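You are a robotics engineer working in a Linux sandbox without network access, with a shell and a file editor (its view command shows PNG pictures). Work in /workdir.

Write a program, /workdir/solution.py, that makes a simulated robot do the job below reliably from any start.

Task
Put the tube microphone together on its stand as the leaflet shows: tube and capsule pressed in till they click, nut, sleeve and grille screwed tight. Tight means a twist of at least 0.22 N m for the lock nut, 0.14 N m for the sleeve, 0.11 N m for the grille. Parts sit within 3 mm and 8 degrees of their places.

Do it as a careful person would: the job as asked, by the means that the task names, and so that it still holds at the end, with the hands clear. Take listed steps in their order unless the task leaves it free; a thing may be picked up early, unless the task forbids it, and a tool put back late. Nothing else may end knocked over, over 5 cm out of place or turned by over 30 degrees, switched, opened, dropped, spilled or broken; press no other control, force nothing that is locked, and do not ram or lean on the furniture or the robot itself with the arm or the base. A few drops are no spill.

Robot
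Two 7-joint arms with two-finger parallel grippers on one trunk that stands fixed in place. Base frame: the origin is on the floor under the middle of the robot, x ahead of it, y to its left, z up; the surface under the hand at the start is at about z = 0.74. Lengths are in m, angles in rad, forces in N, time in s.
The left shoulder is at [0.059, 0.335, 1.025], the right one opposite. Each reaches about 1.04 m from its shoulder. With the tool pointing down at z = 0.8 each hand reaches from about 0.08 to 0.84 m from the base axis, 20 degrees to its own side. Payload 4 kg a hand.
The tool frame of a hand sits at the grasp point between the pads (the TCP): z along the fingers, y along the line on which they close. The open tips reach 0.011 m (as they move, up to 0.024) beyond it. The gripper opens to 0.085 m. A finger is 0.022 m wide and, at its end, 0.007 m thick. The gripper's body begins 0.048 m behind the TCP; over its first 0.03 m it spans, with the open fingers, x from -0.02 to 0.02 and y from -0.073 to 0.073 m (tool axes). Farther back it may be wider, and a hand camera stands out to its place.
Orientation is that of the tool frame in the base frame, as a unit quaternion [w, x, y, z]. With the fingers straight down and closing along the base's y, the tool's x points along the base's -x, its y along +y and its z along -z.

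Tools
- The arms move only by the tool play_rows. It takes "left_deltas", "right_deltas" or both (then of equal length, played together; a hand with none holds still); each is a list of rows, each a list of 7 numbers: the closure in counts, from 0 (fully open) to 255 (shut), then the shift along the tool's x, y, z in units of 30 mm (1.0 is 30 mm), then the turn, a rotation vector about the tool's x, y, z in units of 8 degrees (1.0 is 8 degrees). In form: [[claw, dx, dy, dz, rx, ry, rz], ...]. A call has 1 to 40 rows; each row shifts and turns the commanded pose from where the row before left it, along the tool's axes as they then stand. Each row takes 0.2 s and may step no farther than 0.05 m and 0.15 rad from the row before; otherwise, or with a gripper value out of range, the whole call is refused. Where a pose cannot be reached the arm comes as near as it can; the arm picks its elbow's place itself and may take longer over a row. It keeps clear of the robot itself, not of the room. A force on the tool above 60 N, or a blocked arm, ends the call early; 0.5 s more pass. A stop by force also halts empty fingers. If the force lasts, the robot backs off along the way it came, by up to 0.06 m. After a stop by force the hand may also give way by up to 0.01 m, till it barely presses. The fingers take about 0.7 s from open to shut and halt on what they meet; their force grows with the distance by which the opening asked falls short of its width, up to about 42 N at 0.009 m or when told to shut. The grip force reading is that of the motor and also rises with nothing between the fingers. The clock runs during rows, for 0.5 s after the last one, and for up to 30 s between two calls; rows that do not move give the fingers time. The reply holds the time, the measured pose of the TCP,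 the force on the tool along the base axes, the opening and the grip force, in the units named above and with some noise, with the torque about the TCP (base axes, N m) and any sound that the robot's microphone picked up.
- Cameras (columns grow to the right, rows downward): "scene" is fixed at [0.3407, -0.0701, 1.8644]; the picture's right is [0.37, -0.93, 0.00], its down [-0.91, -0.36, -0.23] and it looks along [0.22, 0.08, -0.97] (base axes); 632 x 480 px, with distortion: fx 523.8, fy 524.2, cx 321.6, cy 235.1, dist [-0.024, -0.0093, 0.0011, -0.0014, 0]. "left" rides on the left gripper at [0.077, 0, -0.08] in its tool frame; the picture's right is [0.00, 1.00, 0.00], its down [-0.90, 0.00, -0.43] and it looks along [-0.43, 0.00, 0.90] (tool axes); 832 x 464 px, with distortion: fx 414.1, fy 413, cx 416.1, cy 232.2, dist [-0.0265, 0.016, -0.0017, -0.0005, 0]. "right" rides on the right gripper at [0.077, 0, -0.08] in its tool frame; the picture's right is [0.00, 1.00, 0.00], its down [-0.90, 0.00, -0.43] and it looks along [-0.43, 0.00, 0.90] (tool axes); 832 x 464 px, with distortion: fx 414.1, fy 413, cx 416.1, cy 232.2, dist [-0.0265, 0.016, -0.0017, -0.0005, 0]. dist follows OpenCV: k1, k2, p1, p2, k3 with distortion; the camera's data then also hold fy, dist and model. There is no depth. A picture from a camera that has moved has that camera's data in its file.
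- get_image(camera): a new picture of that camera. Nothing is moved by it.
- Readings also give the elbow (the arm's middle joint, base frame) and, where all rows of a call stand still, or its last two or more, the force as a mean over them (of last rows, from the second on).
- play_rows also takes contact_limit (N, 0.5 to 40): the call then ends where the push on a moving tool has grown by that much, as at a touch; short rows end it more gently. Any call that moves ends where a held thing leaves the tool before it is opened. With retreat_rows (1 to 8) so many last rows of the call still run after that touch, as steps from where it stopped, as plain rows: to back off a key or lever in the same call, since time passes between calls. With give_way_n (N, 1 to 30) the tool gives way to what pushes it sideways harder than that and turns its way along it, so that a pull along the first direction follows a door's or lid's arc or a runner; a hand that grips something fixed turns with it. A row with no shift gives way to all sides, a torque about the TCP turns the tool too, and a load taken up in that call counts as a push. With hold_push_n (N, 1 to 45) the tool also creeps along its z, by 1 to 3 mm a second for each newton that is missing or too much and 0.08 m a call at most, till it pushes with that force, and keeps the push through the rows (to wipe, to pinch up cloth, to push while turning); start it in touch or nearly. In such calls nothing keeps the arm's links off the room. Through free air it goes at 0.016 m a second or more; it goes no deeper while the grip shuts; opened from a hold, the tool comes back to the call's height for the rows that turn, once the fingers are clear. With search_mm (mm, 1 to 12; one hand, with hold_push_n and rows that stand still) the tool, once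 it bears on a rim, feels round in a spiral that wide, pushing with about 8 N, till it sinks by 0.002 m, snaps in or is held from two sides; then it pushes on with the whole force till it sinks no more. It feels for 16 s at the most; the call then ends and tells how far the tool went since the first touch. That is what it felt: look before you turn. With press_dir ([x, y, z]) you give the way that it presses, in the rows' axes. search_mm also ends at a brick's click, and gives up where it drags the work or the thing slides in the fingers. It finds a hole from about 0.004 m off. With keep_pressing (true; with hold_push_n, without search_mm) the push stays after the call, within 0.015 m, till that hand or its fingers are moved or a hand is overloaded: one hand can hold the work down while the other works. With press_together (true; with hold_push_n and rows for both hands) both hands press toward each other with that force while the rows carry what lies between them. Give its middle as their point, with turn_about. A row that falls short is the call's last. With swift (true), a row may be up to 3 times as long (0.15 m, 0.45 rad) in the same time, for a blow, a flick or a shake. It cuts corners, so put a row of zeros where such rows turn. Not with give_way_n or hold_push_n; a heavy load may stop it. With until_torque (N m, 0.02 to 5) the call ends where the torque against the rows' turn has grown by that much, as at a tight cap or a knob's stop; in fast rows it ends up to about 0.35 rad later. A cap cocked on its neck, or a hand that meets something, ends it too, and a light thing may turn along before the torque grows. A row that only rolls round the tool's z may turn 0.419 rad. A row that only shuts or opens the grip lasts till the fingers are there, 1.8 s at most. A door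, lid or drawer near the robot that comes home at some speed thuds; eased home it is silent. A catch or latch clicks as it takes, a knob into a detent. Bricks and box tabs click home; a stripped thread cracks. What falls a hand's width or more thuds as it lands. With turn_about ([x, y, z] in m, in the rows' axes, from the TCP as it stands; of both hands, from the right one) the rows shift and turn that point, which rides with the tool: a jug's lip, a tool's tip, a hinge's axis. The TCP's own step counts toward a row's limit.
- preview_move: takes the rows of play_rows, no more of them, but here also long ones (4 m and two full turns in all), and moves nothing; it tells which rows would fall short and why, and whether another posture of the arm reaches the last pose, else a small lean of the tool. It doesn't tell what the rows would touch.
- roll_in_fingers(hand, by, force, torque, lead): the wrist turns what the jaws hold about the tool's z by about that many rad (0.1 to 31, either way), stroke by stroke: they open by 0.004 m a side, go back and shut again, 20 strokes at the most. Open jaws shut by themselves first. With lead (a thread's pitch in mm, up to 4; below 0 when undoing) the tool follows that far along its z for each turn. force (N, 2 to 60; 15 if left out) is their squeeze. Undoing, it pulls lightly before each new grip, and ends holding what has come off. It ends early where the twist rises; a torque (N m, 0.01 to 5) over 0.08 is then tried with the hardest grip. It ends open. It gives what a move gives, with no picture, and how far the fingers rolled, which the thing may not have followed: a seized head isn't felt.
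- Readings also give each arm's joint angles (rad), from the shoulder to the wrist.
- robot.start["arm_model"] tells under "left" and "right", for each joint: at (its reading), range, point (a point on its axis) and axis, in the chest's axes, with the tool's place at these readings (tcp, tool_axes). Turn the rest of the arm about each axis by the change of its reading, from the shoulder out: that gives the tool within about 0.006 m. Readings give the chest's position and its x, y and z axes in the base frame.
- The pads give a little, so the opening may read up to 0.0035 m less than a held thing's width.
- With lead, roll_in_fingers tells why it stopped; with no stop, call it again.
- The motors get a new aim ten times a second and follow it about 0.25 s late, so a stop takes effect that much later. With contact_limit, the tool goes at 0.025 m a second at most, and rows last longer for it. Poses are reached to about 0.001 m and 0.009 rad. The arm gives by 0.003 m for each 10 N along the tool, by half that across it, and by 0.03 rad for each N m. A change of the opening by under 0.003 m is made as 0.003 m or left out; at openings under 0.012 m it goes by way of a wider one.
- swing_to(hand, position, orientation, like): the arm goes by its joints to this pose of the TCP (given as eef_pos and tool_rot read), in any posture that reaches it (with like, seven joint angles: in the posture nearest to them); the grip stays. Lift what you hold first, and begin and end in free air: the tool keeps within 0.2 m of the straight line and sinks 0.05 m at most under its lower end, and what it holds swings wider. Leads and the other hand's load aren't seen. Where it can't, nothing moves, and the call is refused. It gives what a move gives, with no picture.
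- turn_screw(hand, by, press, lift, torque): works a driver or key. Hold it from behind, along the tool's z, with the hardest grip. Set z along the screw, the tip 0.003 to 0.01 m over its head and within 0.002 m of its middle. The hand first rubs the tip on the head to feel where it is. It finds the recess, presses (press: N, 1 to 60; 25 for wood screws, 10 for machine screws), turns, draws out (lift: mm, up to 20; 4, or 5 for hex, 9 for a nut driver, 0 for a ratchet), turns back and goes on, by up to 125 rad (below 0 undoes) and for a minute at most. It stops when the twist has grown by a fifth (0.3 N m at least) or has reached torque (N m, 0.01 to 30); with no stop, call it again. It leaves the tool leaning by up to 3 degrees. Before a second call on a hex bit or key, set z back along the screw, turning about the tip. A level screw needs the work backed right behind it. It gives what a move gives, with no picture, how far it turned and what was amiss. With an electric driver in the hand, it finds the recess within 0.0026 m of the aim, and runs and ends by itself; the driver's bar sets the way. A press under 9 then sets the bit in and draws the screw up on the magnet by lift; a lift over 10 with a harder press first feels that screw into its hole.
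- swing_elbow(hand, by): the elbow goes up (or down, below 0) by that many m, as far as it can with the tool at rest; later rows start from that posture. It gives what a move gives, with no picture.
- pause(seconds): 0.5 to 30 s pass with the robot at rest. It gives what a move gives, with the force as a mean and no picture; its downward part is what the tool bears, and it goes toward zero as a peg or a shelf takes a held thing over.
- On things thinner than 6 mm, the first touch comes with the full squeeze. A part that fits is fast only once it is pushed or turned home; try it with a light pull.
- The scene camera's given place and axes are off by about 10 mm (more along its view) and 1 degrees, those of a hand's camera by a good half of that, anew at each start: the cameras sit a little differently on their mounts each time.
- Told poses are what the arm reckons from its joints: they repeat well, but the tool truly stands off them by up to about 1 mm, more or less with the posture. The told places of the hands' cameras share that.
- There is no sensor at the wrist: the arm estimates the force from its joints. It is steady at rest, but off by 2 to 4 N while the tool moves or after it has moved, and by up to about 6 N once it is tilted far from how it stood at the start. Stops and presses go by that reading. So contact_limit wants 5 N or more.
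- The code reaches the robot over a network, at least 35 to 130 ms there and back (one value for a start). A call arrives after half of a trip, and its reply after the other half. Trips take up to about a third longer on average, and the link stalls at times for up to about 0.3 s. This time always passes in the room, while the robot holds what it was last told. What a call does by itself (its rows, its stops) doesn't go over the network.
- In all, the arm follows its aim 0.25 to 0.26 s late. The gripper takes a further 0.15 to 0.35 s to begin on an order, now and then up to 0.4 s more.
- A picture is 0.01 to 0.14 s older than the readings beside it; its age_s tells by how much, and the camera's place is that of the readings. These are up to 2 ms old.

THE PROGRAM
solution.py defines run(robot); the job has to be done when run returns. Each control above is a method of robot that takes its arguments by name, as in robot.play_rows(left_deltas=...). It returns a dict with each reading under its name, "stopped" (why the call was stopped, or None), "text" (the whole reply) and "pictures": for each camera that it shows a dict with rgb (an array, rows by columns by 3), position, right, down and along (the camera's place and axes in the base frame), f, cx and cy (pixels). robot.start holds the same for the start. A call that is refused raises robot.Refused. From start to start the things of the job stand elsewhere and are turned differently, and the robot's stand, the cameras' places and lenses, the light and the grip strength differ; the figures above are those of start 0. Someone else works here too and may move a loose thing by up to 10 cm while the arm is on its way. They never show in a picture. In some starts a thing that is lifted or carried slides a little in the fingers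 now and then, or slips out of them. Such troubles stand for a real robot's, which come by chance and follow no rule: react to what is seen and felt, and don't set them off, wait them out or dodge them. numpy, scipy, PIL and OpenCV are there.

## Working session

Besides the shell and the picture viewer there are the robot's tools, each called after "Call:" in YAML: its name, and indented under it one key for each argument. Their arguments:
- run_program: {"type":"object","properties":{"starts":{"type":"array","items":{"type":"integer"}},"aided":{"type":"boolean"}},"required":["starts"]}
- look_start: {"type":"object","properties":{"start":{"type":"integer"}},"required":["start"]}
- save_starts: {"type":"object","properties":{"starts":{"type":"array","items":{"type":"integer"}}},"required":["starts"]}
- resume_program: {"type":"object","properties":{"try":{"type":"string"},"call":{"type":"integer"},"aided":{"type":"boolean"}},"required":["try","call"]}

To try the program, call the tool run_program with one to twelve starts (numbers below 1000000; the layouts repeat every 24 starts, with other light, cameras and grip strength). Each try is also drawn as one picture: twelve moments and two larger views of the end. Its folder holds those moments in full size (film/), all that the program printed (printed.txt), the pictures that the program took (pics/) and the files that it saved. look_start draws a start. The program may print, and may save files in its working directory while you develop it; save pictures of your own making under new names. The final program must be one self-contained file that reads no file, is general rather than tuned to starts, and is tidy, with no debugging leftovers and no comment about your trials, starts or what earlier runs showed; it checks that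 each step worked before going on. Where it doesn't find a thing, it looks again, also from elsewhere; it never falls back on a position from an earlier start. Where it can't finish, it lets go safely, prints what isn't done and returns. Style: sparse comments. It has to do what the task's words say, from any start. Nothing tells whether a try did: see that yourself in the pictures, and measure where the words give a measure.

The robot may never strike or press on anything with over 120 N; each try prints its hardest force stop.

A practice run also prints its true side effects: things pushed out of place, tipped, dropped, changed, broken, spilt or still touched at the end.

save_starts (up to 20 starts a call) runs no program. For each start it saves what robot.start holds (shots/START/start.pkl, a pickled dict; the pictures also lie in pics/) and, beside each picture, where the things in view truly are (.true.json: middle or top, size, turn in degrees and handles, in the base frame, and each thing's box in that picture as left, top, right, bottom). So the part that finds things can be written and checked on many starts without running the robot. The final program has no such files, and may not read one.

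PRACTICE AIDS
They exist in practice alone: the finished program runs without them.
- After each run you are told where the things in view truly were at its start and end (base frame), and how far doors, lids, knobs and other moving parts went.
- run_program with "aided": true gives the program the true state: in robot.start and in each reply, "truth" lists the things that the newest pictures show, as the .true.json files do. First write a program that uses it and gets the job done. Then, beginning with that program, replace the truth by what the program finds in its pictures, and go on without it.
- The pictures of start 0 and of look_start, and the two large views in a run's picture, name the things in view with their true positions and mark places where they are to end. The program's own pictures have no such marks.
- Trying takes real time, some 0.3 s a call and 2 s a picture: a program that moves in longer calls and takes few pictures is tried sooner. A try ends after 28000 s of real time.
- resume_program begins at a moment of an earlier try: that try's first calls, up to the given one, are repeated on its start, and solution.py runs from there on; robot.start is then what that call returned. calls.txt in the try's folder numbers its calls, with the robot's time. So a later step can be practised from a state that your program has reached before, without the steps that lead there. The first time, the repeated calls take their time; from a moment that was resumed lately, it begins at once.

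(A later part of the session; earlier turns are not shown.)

View /workdir/pics/m0.png

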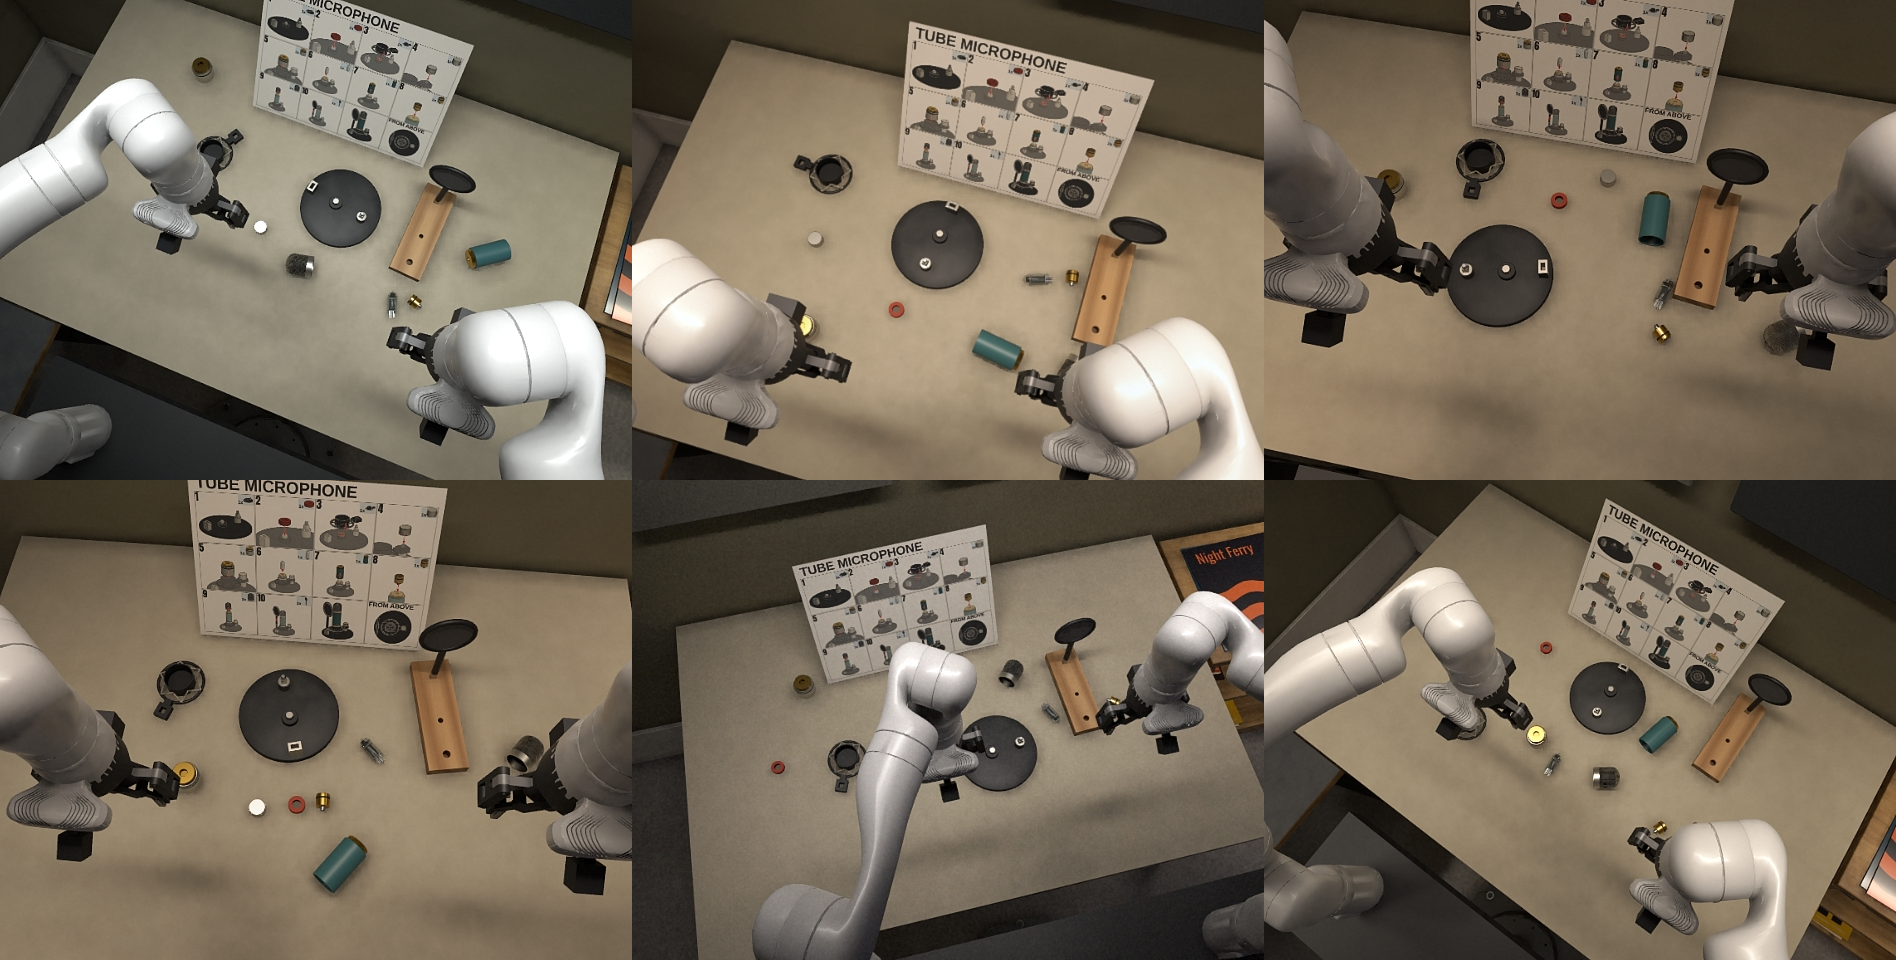

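View /workdir/pics/m2.png

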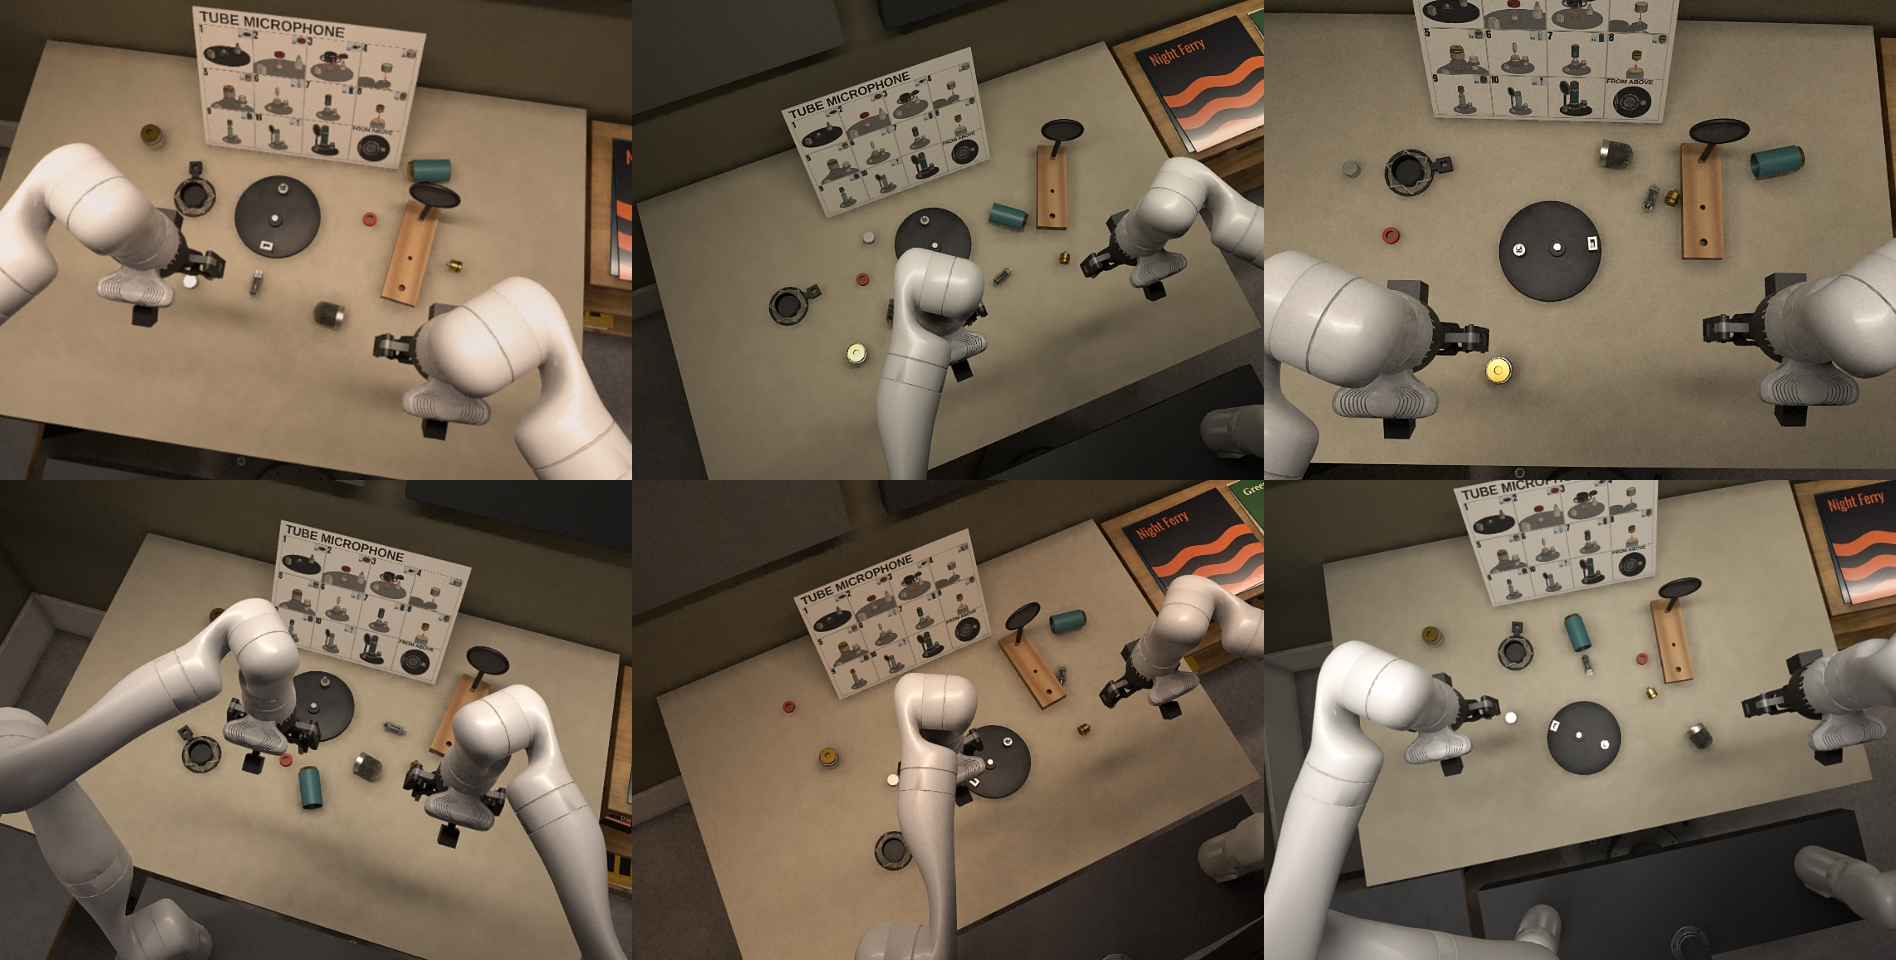

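```bash
mkdir -p /workdir/dev; cd /workdir; cat > dev/base0.py <<'E'
import numpy as np, cv2, pickle, time
from scipy.spatial.transform import Rotation as Rot
from PIL import Image
def unit(v):
    v=np.asarray(v,float); return v/np.linalg.norm(v)
def qmat(q): return Rot.from_quat([q[1],q[2],q[3],q[0]]).as_matrix()
def mquat(R):
    q=Rot.from_matrix(R).as_quat(); return [float(q[3]),float(q[0]),float(q[1]),float(q[2])]
def rv(v): return Rot.from_rotvec(v).as_matrix()
DOWN=np.diag([-1.,1,-1])
def Rz(a): return rv([0,0,a])
def Ry(a): return rv([0,a,0])
CAMP=np.array([0.077,0,-0.08]); CAMR=np.array([[0,1,0],[-0.9021,0,-0.4316],[-0.4316,0,0.9021]]).T
class Bot:
    def __init__(s,robot):
        s.r=robot; s.last=robot.start; s.claw={'left':0,'right':0}; s.n=0
    def pose(s,h): return np.array(s.last[h+'_eef_pos']),qmat(s.last[h+'_tool_rot'])
    def rows(s,h,p,R,step=0.04,ang=0.14,start=None):
        p0,R0=start or s.pose(h)
        w=Rot.from_matrix(R0.T@R).as_rotvec()
        n=max(1,int(np.ceil(max(np.linalg.norm(p-p0)/step,np.linalg.norm(w)/ang))))
        out=[]
        for i in range(n):
            Ri=R0@rv(w*i/n)
            out.append([s.claw[h],*(Ri.T@(p-p0)/n/0.03),*(w/n/np.radians(8))])
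        return [[float(x) for x in r] for r in out]
    def play(s,h,rows,**k):
        for i in range(0,len(rows),40):
            s.last=s.r.play_rows(**{h+'_deltas':rows[i:i+40]},**k)
            if s.last['stopped']: print('STOP',s.last['stopped']); break
        return s.last
    def go(s,h,p,R,step=0.04,ang=0.14,**k):
        p=np.array(p,float)
        s.play(h,s.rows(h,p,R,step,ang),**k)
        q,Q=s.pose(h)
        print('go',h,p.round(4),'err',((q-p)*1000).round(1),np.degrees(Rot.from_matrix(Q@R.T).as_rotvec()).round(1),s.last[h+'_joint angles'],s.last[h+'_wrist_force'],s.last['time'])
    def grip(s,h,c):
        s.claw[h]=c; return s.play(h,[[c,0,0,0,0,0,0]])
    def snap(s,c,tag=''):
        r=s.r.get_image(camera=c); s.n+=1
        pickle.dump(r,open(f'snap_{s.n:03d}_{c}{tag}.pkl','wb'))
        return r
    def lookat(s,h,target,Rtool,dist):
        al=Rtool@CAMR[:,2]
        p=np.array(target)-al*dist-Rtool@CAMP
        s.go(h,p,Rtool)
        return s.snap(h)
def ray(pic,u,v):
    K=np.array([[pic['f'],0,pic['cx']],[0,pic['fy'],pic['cy']],[0,0,1]])
    x,y=cv2.undistortPoints(np.array([[[u,v]]],float),K,np.array(pic['dist']))[0,0]
    return x*pic['right']+y*pic['down']+pic['along']
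def onz(pic,u,v,z):
    d=ray(pic,u,v); return pic['position']+d*(z-pic['position'][2])/d[2]
E
python3 -c "
exec(open('dev/base0.py').read())
p=pickle.load(open('shots/0/start.pkl','rb'))['pictures']['scene']
print(onz(p,254,105,.74),onz(p,425,166,.74))
for z in (.9,.95,1,1.05): print(onz(p,473,45,z))
"

```

```text
[0.82466197 0.29041695 0.74      ] [ 0.8273659  -0.13284151  0.74      ]
[ 1.05014896 -0.13169248  0.9       ]
[ 1.01336708 -0.12849918  0.95      ]
[ 0.9765852  -0.12530587  1.        ]
[ 0.93980331 -0.12211256  1.05      ]
```

```bash
cd /workdir; cat dev/base0.py > solution.py; cat >> solution.py <<'E'
def run(robot):
    b=Bot(robot)
    R=Ry(np.radians(-38))@DOWN
    b.go('right',[0.4,-0.35,1.1],DOWN)
    def L(y,t): return np.array([0.826+0.135*t,y,0.74+0.29*t])
    b.lookat('left',L(0.08,0.5),R,0.40)
    for t in (0.72,0.45,0.2):
        for y in (0.185,-0.025):
            b.lookat('left',L(y,t),R,0.2)
    b.go('left',[0.5,0.2,1.05],DOWN)
    for name,c in [('base',[0.68,0.024,0.76]),('mount',[0.708,0.333,0.75]),('nut',[0.572,0.17,0.75]),('ring',[0.588,0.286,0.75]),('grille',[0.524,0.059,0.76])]:
        b.lookat('left',c,DOWN,0.2 if name=='base' else 0.17)
    b.go('left',[0.7,0.44,1.0],DOWN)
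    b.lookat('left',[0.872,0.446,0.77],DOWN,0.17)
    b.go('left',[0.5,0.35,1.05],DOWN)
    b.lookat('right',[0.53,-0.18,0.75],DOWN,0.16)
    b.go('right',[0.55,-0.3,1.0],DOWN)
    b.lookat('right',[0.694,-0.308,0.76],DOWN,0.18)
    b.go('right',[0.5,-0.2,1.0],DOWN)
    b.lookat('right',[0.763,-0.168,0.85],R,0.3)
E
```

```text
(no output)
```

Call:
run_program:
  starts: [0]
  aided: true

```text
start 0: the program ran to its end; ended at 55 s after 38 calls; force stops 0; side effects: none; picture: runs/004_start0/film.png
truly, at the start (base frame, m): stand base middle [0.68, 0.024, 0.768], turned 169.0 degrees; rubber ring middle [0.588, 0.286, 0.745], turned -42.0 degrees; shock mount middle [0.708, 0.333, 0.751], turned -118.0 degrees; microphone body middle [0.872, 0.446, 0.763], turned 77.0 degrees; pop filter middle [0.763, -0.168, 0.851], turned -94.0 degrees; lock nut middle [0.572, 0.17, 0.749], turned 61.0 degrees; vacuum tube middle [0.52, -0.154, 0.75], turned 16.0 degrees; sleeve middle [0.694, -0.308, 0.763], turned 126.0 degrees; capsule middle [0.541, -0.2, 0.752], turned -109.0 degrees; grille middle [0.524, 0.059, 0.763], turned 101.0 degrees
truly, at the end (base frame, m): stand base middle [0.68, 0.024, 0.768], turned 169.0 degrees; rubber ring middle [0.588, 0.286, 0.745], turned -42.0 degrees; shock mount middle [0.708, 0.333, 0.751], turned -118.0 degrees; microphone body middle [0.872, 0.446, 0.763], turned 77.0 degrees; pop filter middle [0.763, -0.168, 0.851], turned -94.0 degrees; lock nut middle [0.572, 0.17, 0.749], turned 61.0 degrees; vacuum tube middle [0.52, -0.154, 0.75], turned 16.0 degrees; sleeve middle [0.694, -0.308, 0.763], turned 126.0 degrees; grille middle [0.524, 0.059, 0.763], turned 101.0 degrees; parts holder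 middle [0.694, -0.163, 0.752], turned -94.0 degrees; microphone leaflet middle [0.934, 0.095, 0.873], turned -90.0 degrees
 2. ] [ 0.3  0.3 -0. ] [0.307, 0.798, 0.117, 1.194, 0.148, 0.518, 2.786] [0.7, 0.7, -0.1] 13.4
go left [ 0.8176 -0.025   0.9439] err [ 0.9  1.  -0.7] [-0.   0.2  0.1] [0.628, 1.028, 0.239, 0.723, 0.173, 0.84, 2.499] [-0.6, -0.5, -0.1] 16.1
go left [0.7838 0.185  0.8714] err [-0.  -1.9  1.4] [-0.1  0.1 -0. ] [0.356, 0.819, 0.159, 1.428, 0.218, 0.269, 2.663] [-0.2, 0.6, -1.4] 18.7
go left [ 0.7838 -0.025   0.8714] err [-0.   2.2 -0.7] [ 0.1 -0.2  0. ] [0.716, 1.016, 0.318, 1.019, 0.187, 0.578, 2.393] [-0.3, 0.4, -1.1] 21.3
go left [0.5  0.2  1.05] err [ 0.7 -1.5  0. ] [ 0.1  0.2 -0.2] [0.342, 0.368, 0.082, 1.388, -0.03, 1.389, 2.885] [1.5, 0.7, -0.8] 24.9
go left [0.6707 0.024  0.8604] err [0.3 1.2 1.8] [ 0.  -0.2  0.3] [0.48, 1.08, 0.07, 0.653, -0.061, 1.407, 2.698] [0.5, 0.7, -1.4] 27.9
go left [0.7116 0.333  0.8234] err [ 1.3 -0.2 -1.4] [-0.2  0.  -0.3] [-0.105, 1.042, -0.258, 0.908, 0.232, 1.216, 3.037] [0.1, 0.7, 0.0] 30.1
go left [0.5756 0.17   0.8234] err [ 0.1 -0.3 -0.5] [0.1 0.1 0.3] [0.145, 0.796, -0.272, 1.456, 0.244, 0.927, 2.649] [0.1, 0.9, -1.4] 32.9
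go left [0.5916 0.286  0.8234] err [ 0.5 -0.5  0.6] [-0.1  0.1 -0.3] [-0.082, 0.782, -0.279, 1.482, 0.244, 0.913, 2.876] [1.0, 0.6, -1.8] 34.1
go left [0.5276 0.059  0.8334] err [ 1.3  0.  -2. ] [ 0.5 -0.1  0.1] [0.363, 0.787, -0.288, 1.442, 0.26, 0.951, 2.417] [0.3, 0.8, -0.4] 36.0
go left [0.7  0.44 1.  ] err [-1.2  0.7 -0.5] [-0.3 -0.1  0. ] [-0.379, 1.042, -1.007, 0.534, 0.833, 1.768, 3.065] [-0.1, 1.6, 0.0] 40.2
go left [0.8756 0.446  0.8434] err [-149.1   -5.8  129.2] [-0.5 -0.3  0. ] [-0.305, 1.258, -1.817, 0.361, 1.681, 1.944, 3.068] [0.4, 0.2, -0.1] 42.6
go left [0.5  0.35 1.05] err [ 0.  -0.6 -0.5] [ 0.3 -0.2  0.5] [-0.773, 0.906, -1.728, 1.436, 0.925, 1.778, 2.349] [1.5, 0.8, -2.5] 45.0
go right [ 0.5379 -0.18    0.8143] err [ 0.8 -0.9 -0.1] [0.  0.2 0.1] [-0.105, 0.841, -0.689, 1.606, 0.63, 0.934, 2.334] [1.5, 0.6, 0.4] 47.5
go right [ 0.55 -0.3   1.  ] err [-1.4 -0.1  1.6] [ 0.1 -0.5 -0.3] [-0.429, 0.599, -0.85, 1.386, 0.45, 1.347, 2.709] [2.1, -0.1, -1.0] 49.5
go right [ 0.6933 -0.308   0.8424] err [-0.3 -0.3 -0.7] [-0.1  0.5  0.2] [-0.229, 1.058, -0.696, 0.976, 0.62, 1.297, 2.789] [-0.2, -0.5, -0.3] 51.3
go right [ 0.5 -0.2  1. ] err [-1.3  0.6 -1.2] [-0.3 -0.6  0.1] [-0.246, 0.527, -0.859, 1.503, 0.417, 1.293, 2.485] [0.0, 0.5, -2.2] 53.5
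go right [ 0.6043 -0.168   0.9679] err [-0.3  0.1 -0. ] [ 0.2  0.6 -0.3] [0.127, 0.403, -0.398, 1.895, 1.07, 0.483, 1.805] [0.2, -1.9, -2.6] 55.2
```

```bash
cd /workdir; ls runs/004_start0 runs/004_start0/*/ | head -100; head -c 1500 runs/004_start0/calls.txt; ls
```

```text
runs/004_start0:
calls.txt
film
film.png
pics
printed.txt
snap_001_left.pkl
snap_002_left.pkl
snap_003_left.pkl
snap_004_left.pkl
snap_005_left.pkl
snap_006_left.pkl
snap_007_left.pkl
snap_008_left.pkl
snap_009_left.pkl
snap_010_left.pkl
snap_011_left.pkl
snap_012_left.pkl
snap_013_left.pkl
snap_014_right.pkl
snap_015_right.pkl
snap_016_right.pkl
solution.py

runs/004_start0/film/:
00_0s.png
01_5s.png
02_10s.png
03_16s.png
04_21s.png
05_28s.png
06_28s.png
07_33s.png
08_40s.png
09_47s.png
10_53s.png
11_55s.png

runs/004_start0/pics/:
000_left.json
000_left.png
000_right.json
000_right.png
000_scene.json
000_scene.png
003_left.json
003_left.png
006_left.json
006_left.png
009_left.json
009_left.png
011_left.json
011_left.png
014_left.json
014_left.png
016_left.json
016_left.png
019_left.json
019_left.png
023_left.json
023_left.png
025_left.json
025_left.png
027_left.json
027_left.png
030_left.json
030_left.png
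032_left.json
032_left.png
036_left.json
036_left.png
040_right.json
040_right.png
043_right.json
043_right.png
047_right.json
047_right.png
1 1.7 s play_rows
2 3.5 s play_rows
3 3.6 s get_image
4 5.4 s play_rows
5 5.5 s get_image
6 10.4 s play_rows
7 10.5 s get_image
8 13.4 s play_rows
9 13.4 s get_image
10 16.1 s play_rows
11 16.1 s get_image
12 18.7 s play_rows
13 18.8 s get_image
14 21.3 s play_rows
15 21.4 s get_image
16 24.9 s play_rows
17 27.9 s play_rows
18 27.9 s get_image
19 30.1 s play_rows
20 30.2 s get_image
21 32.9 s play_rows
22 33.0 s get_image
23 34.1 s play_rows
24 34.2 s get_image
25 36.0 s play_rows
26 36.1 s get_image
27 40.2 s play_rows
28 42.6 s play_rows
29 42.7 s get_image
30 45.0 s play_rows
31 47.5 s play_rows
32 47.6 s get_image
33 49.5 s play_rows
34 51.3 s play_rows
35 51.3 s get_image
36 53.5 s play_rows
37 55.2 s play_rows
38 55.3 s get_image
dev
pics
runs
shots
solution.py
start0
tab.py
```

```bash
cd /workdir; cat > dev/mont.py <<'E'
import sys,pickle,numpy as np,cv2,glob
from PIL import Image
def load(f):
    if f.endswith('.pkl'):
        r=pickle.load(open(f,'rb')); return list(r['pictures'].values())[0]['rgb']
    return np.array(Image.open(f).convert('RGB'))
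def mont(ims,cols,out,scale=1):
    h=max(i.shape[0] for i in ims); w=max(i.shape[1] for i in ims)
    rows=(len(ims)+cols-1)//cols
    M=np.zeros((rows*h,cols*w,3),np.uint8)
    for k,i in enumerate(ims): M[k//cols*h:k//cols*h+i.shape[0],k%cols*w:k%cols*w+i.shape[1]]=i
    if scale!=1: M=cv2.resize(M,None,fx=scale,fy=scale,interpolation=cv2.INTER_AREA if scale<1 else cv2.INTER_CUBIC)
    Image.fromarray(M).save(out)
E
python3 -c "
import sys; sys.path.insert(0,'dev')
from mont import *
f=sorted(glob.glob('runs/004_start0/snap*'))
mont([load(x)[::-1,::-1] for x in f[1:7]],2,'pics/leaf.png')
mont([load(x) for x in f[7:12]+f[13:]],2,'pics/parts.png')
"
```

```text
(no output)
```

View /workdir/pics/leaf.png

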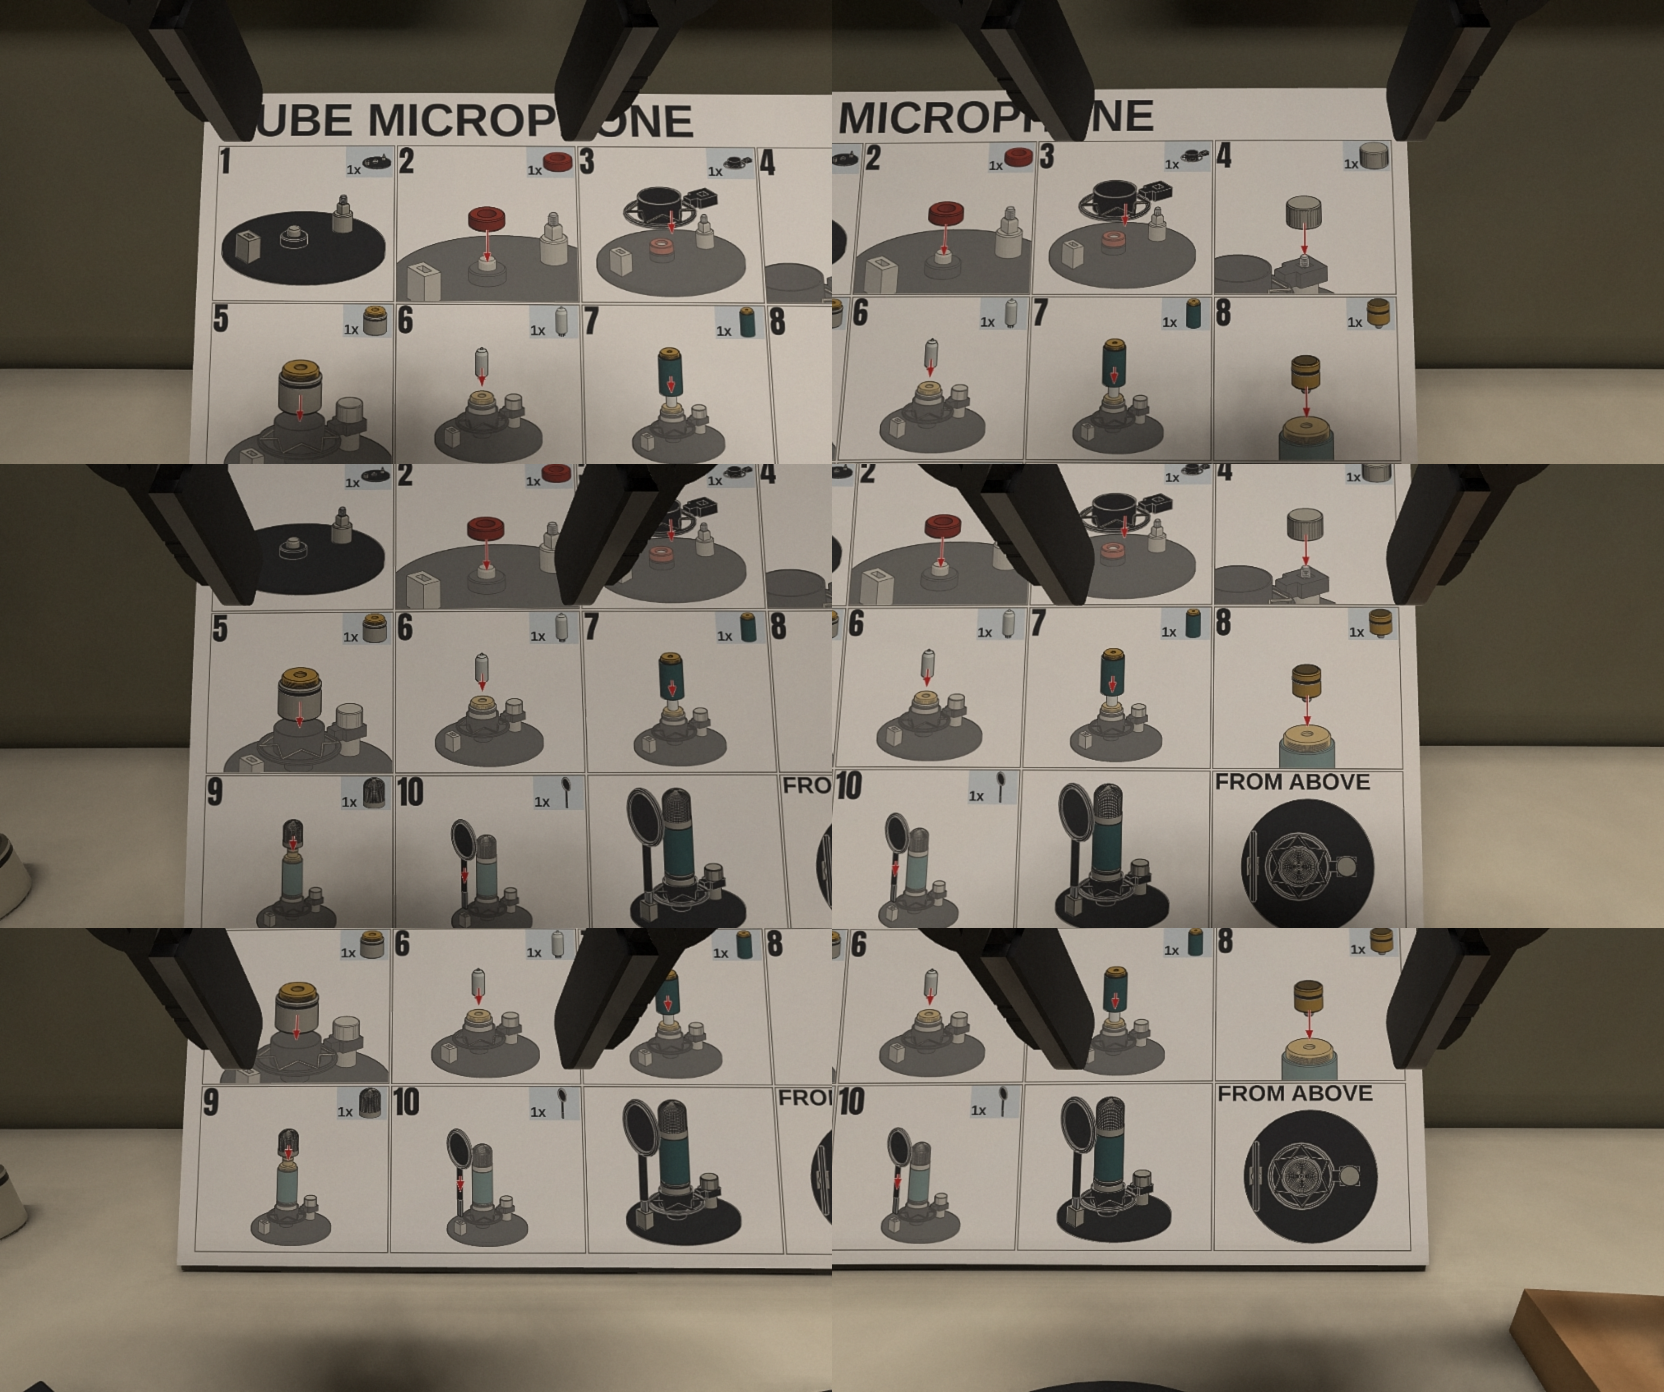

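View /workdir/pics/parts.png

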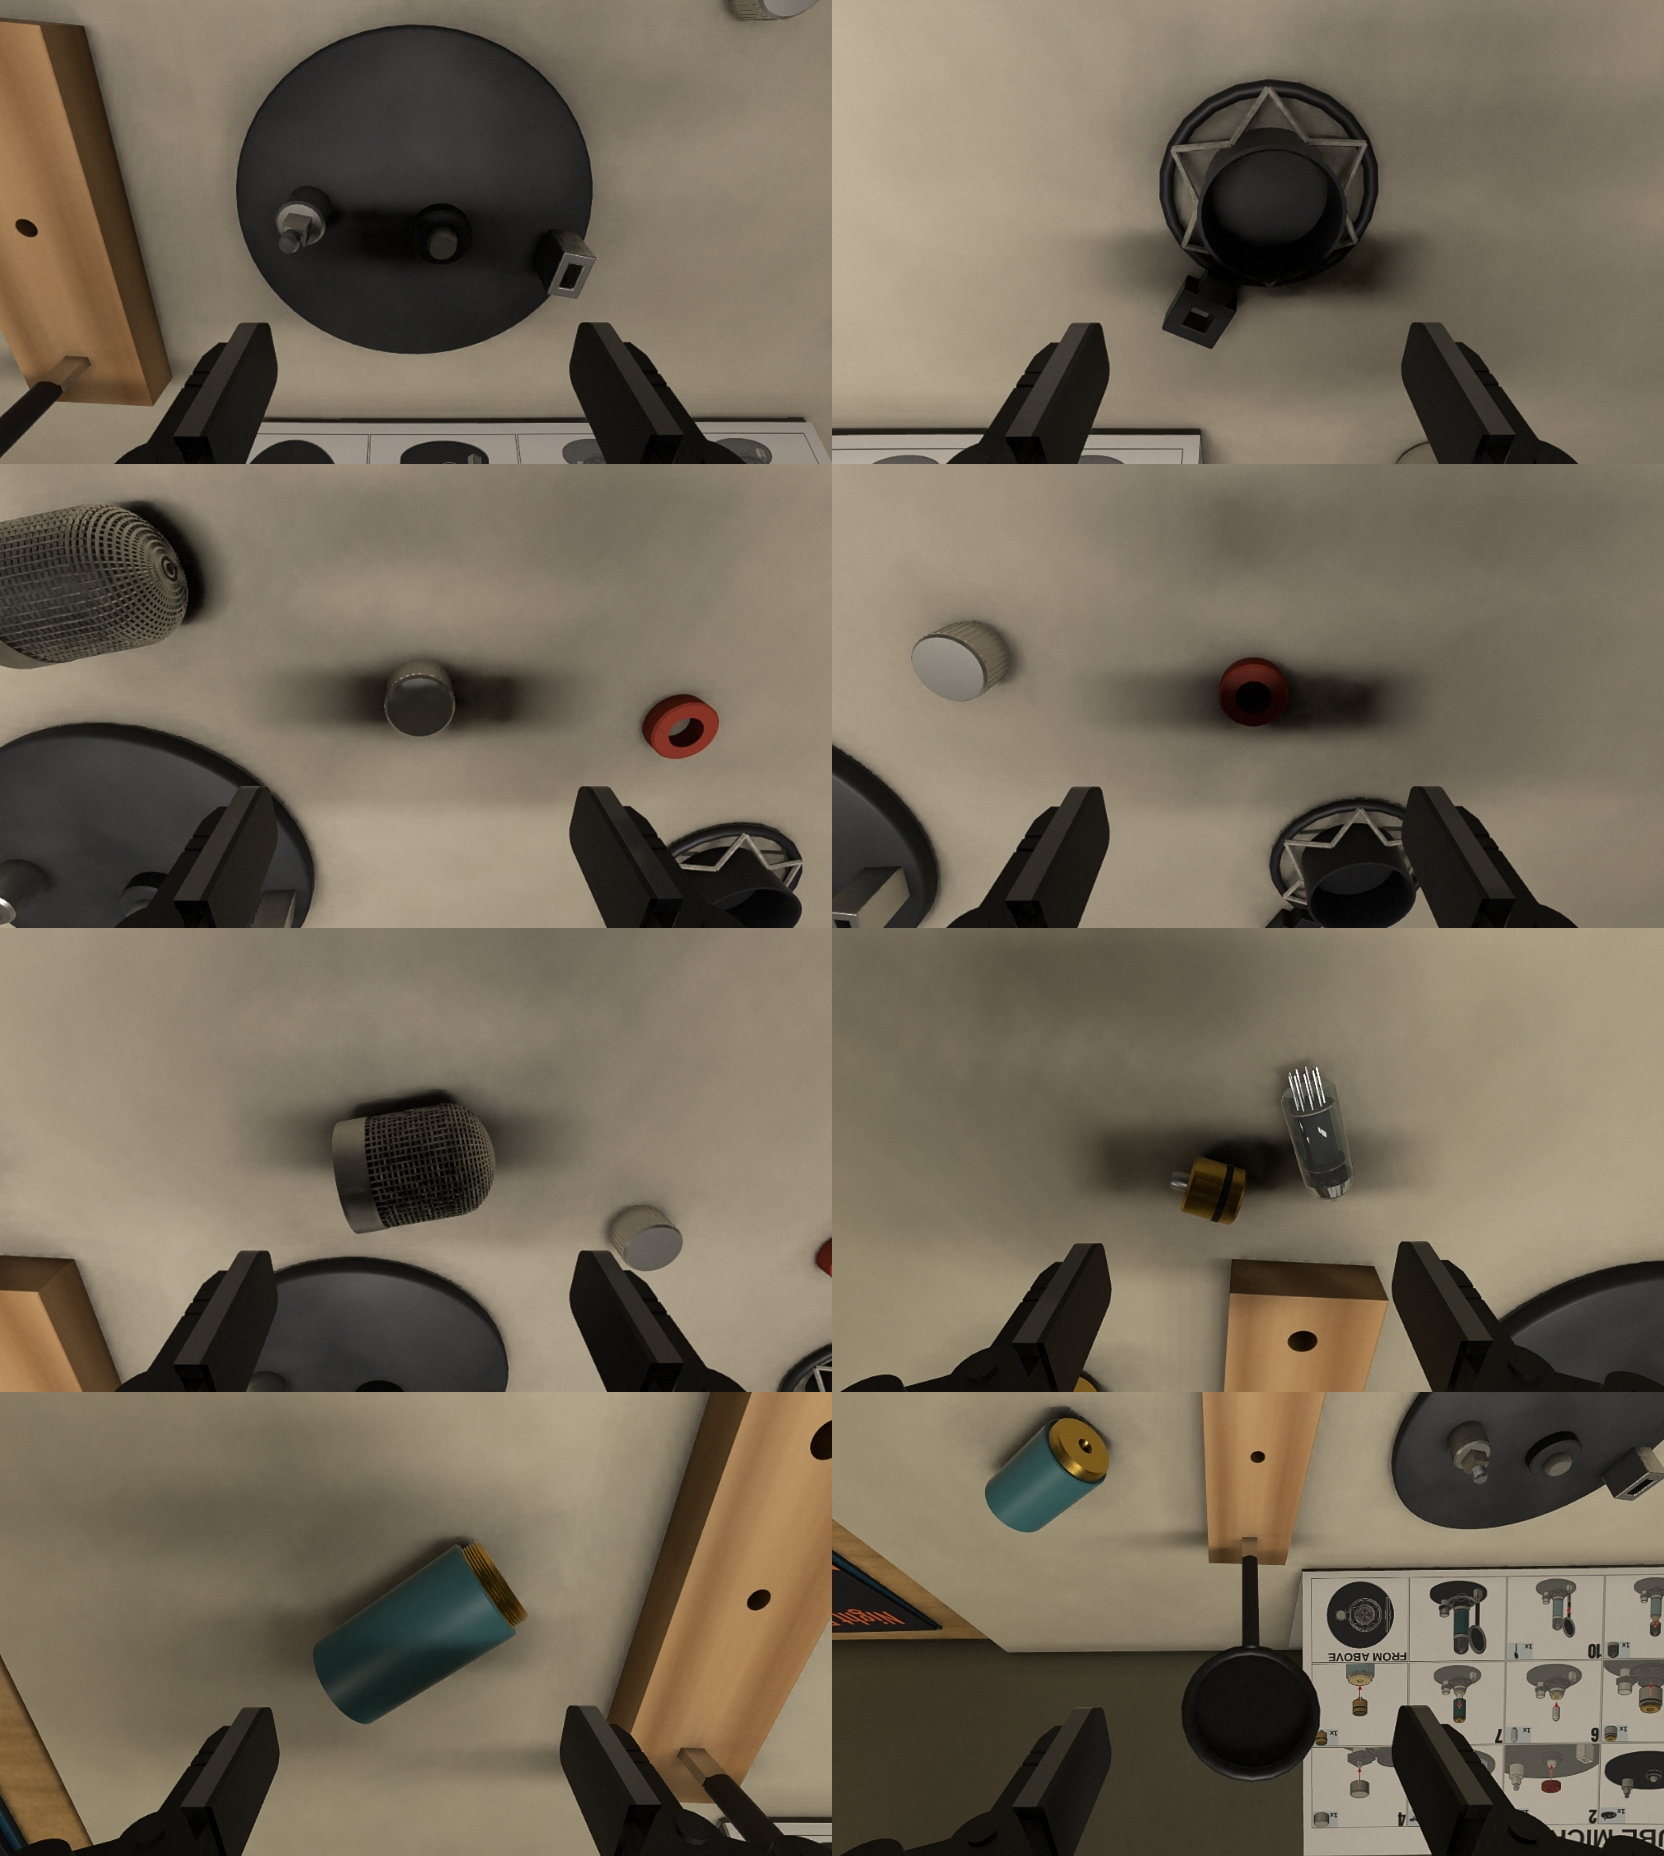

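View /workdir/runs/004_start0/film.png

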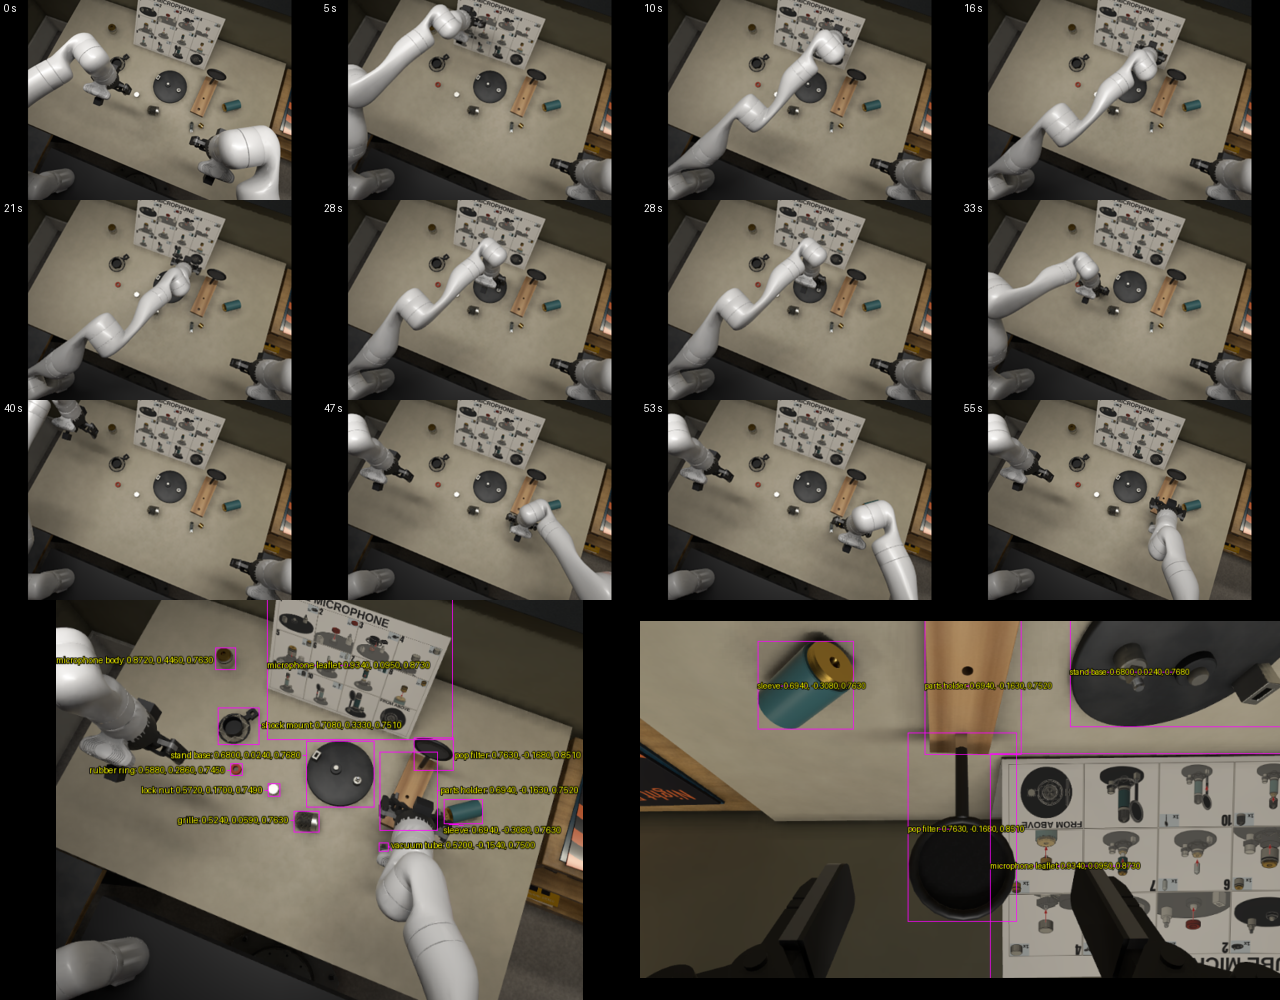

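```bash
cd /workdir; python3 -c "
import pickle
r=pickle.load(open('runs/004_start0/snap_008_left.pkl','rb'))
print(r.keys()); print(r['text']); print(r['truth']); print({k:v for k,v in r['pictures']['left'].items() if k!='rgb'})
"; ls -la --time-style=full-iso runs/004_start0/pics | sed -n '4p;$p'
```

```text
dict_keys(['stopped', 'text', 'taken', 'truth', 'pictures'])
taken
[{'name': 'stand base', 'centre': [0.68, 0.024, 0.768], 'size': [0.18, 0.18, 0.056], 'yaw': 169.0, 'tilt': 0, 'foot_top_z': [0.74, 0.796]}, {'name': 'rubber ring', 'centre': [0.588, 0.286, 0.745], 'size': [0.028, 0.028, 0.01], 'yaw': -42.0, 'tilt': 0, 'foot_top_z': [0.74, 0.75]}, {'name': 'shock mount', 'centre': [0.708, 0.333, 0.751], 'size': [0.093, 0.124, 0.025], 'yaw': -118.0, 'tilt': 0, 'foot_top_z': [0.739, 0.764]}, {'name': 'microphone body', 'centre': [0.872, 0.446, 0.763], 'size': [0.046, 0.046, 0.046], 'yaw': 77.0, 'tilt': 0, 'foot_top_z': [0.74, 0.786]}, {'name': 'pop filter', 'centre': [0.763, -0.168, 0.851], 'size': [0.097, 0.013, 0.214], 'yaw': -94.0, 'tilt': 0, 'foot_top_z': [0.744, 0.958]}, {'name': 'lock nut', 'centre': [0.572, 0.17, 0.749], 'size': [0.028, 0.028, 0.018], 'yaw': 61.0, 'tilt': 0, 'foot_top_z': [0.74, 0.758]}, {'name': 'vacuum tube', 'centre': [0.52, -0.154, 0.75], 'size': [0.021, 0.021, 0.057], 'yaw': 16.0, 'tilt': 90, 'foot_top_z': [0.74, 0.761]}, {'name': 'sleeve', 'centre': [0.694, -0.308, 0.763], 'size': [0.046, 0.046, 0.086], 'yaw': 126.0, 'tilt': 90, 'foot_top_z': [0.74, 0.786]}, {'name': 'capsule', 'centre': [0.541, -0.2, 0.752], 'size': [0.024, 0.024, 0.029], 'yaw': -109.0, 'tilt': 90, 'foot_top_z': [0.74, 0.764]}, {'name': 'grille', 'centre': [0.524, 0.059, 0.763], 'size': [0.046, 0.046, 0.058], 'yaw': 101.0, 'tilt': 90, 'foot_top_z': [0.74, 0.786]}, {'name':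 'parts holder', 'centre': [0.694, -0.163, 0.752], 'size': [0.07, 0.21, 0.024], 'yaw': -94.0, 'tilt': 0, 'foot_top_z': [0.74, 0.764]}, {'name': 'microphone leaflet', 'centre': [0.934, 0.095, 0.873], 'size': [0.42, 0.193, 0.265], 'yaw': -90.0, 'tilt': 0, 'foot_top_z': [0.74, 1.005]}]
{'position': array([0.594 , 0.0242, 0.9417]), 'right': array([-0.0062,  1.    , -0.0015]), 'down': array([0.9007, 0.0062, 0.4344]), 'along': array([ 0.4344,  0.0014, -0.9007]), 'f': 414.1, 'cx': 416.1, 'cy': 232.2, 'fy': 413.0, 'dist': array([-0.0265,  0.016 , -0.0017, -0.0005,  0.    ]), 'model': 'radial', 'age_s': 0.043}
-rw-r--r-- 1 agent agent    271 1970-01-01 00:00:00.000000000 +0000 000_left.json
-rw-r--r-- 1 agent agent 472743 1970-01-01 00:00:00.000000000 +0000 047_right.png
```

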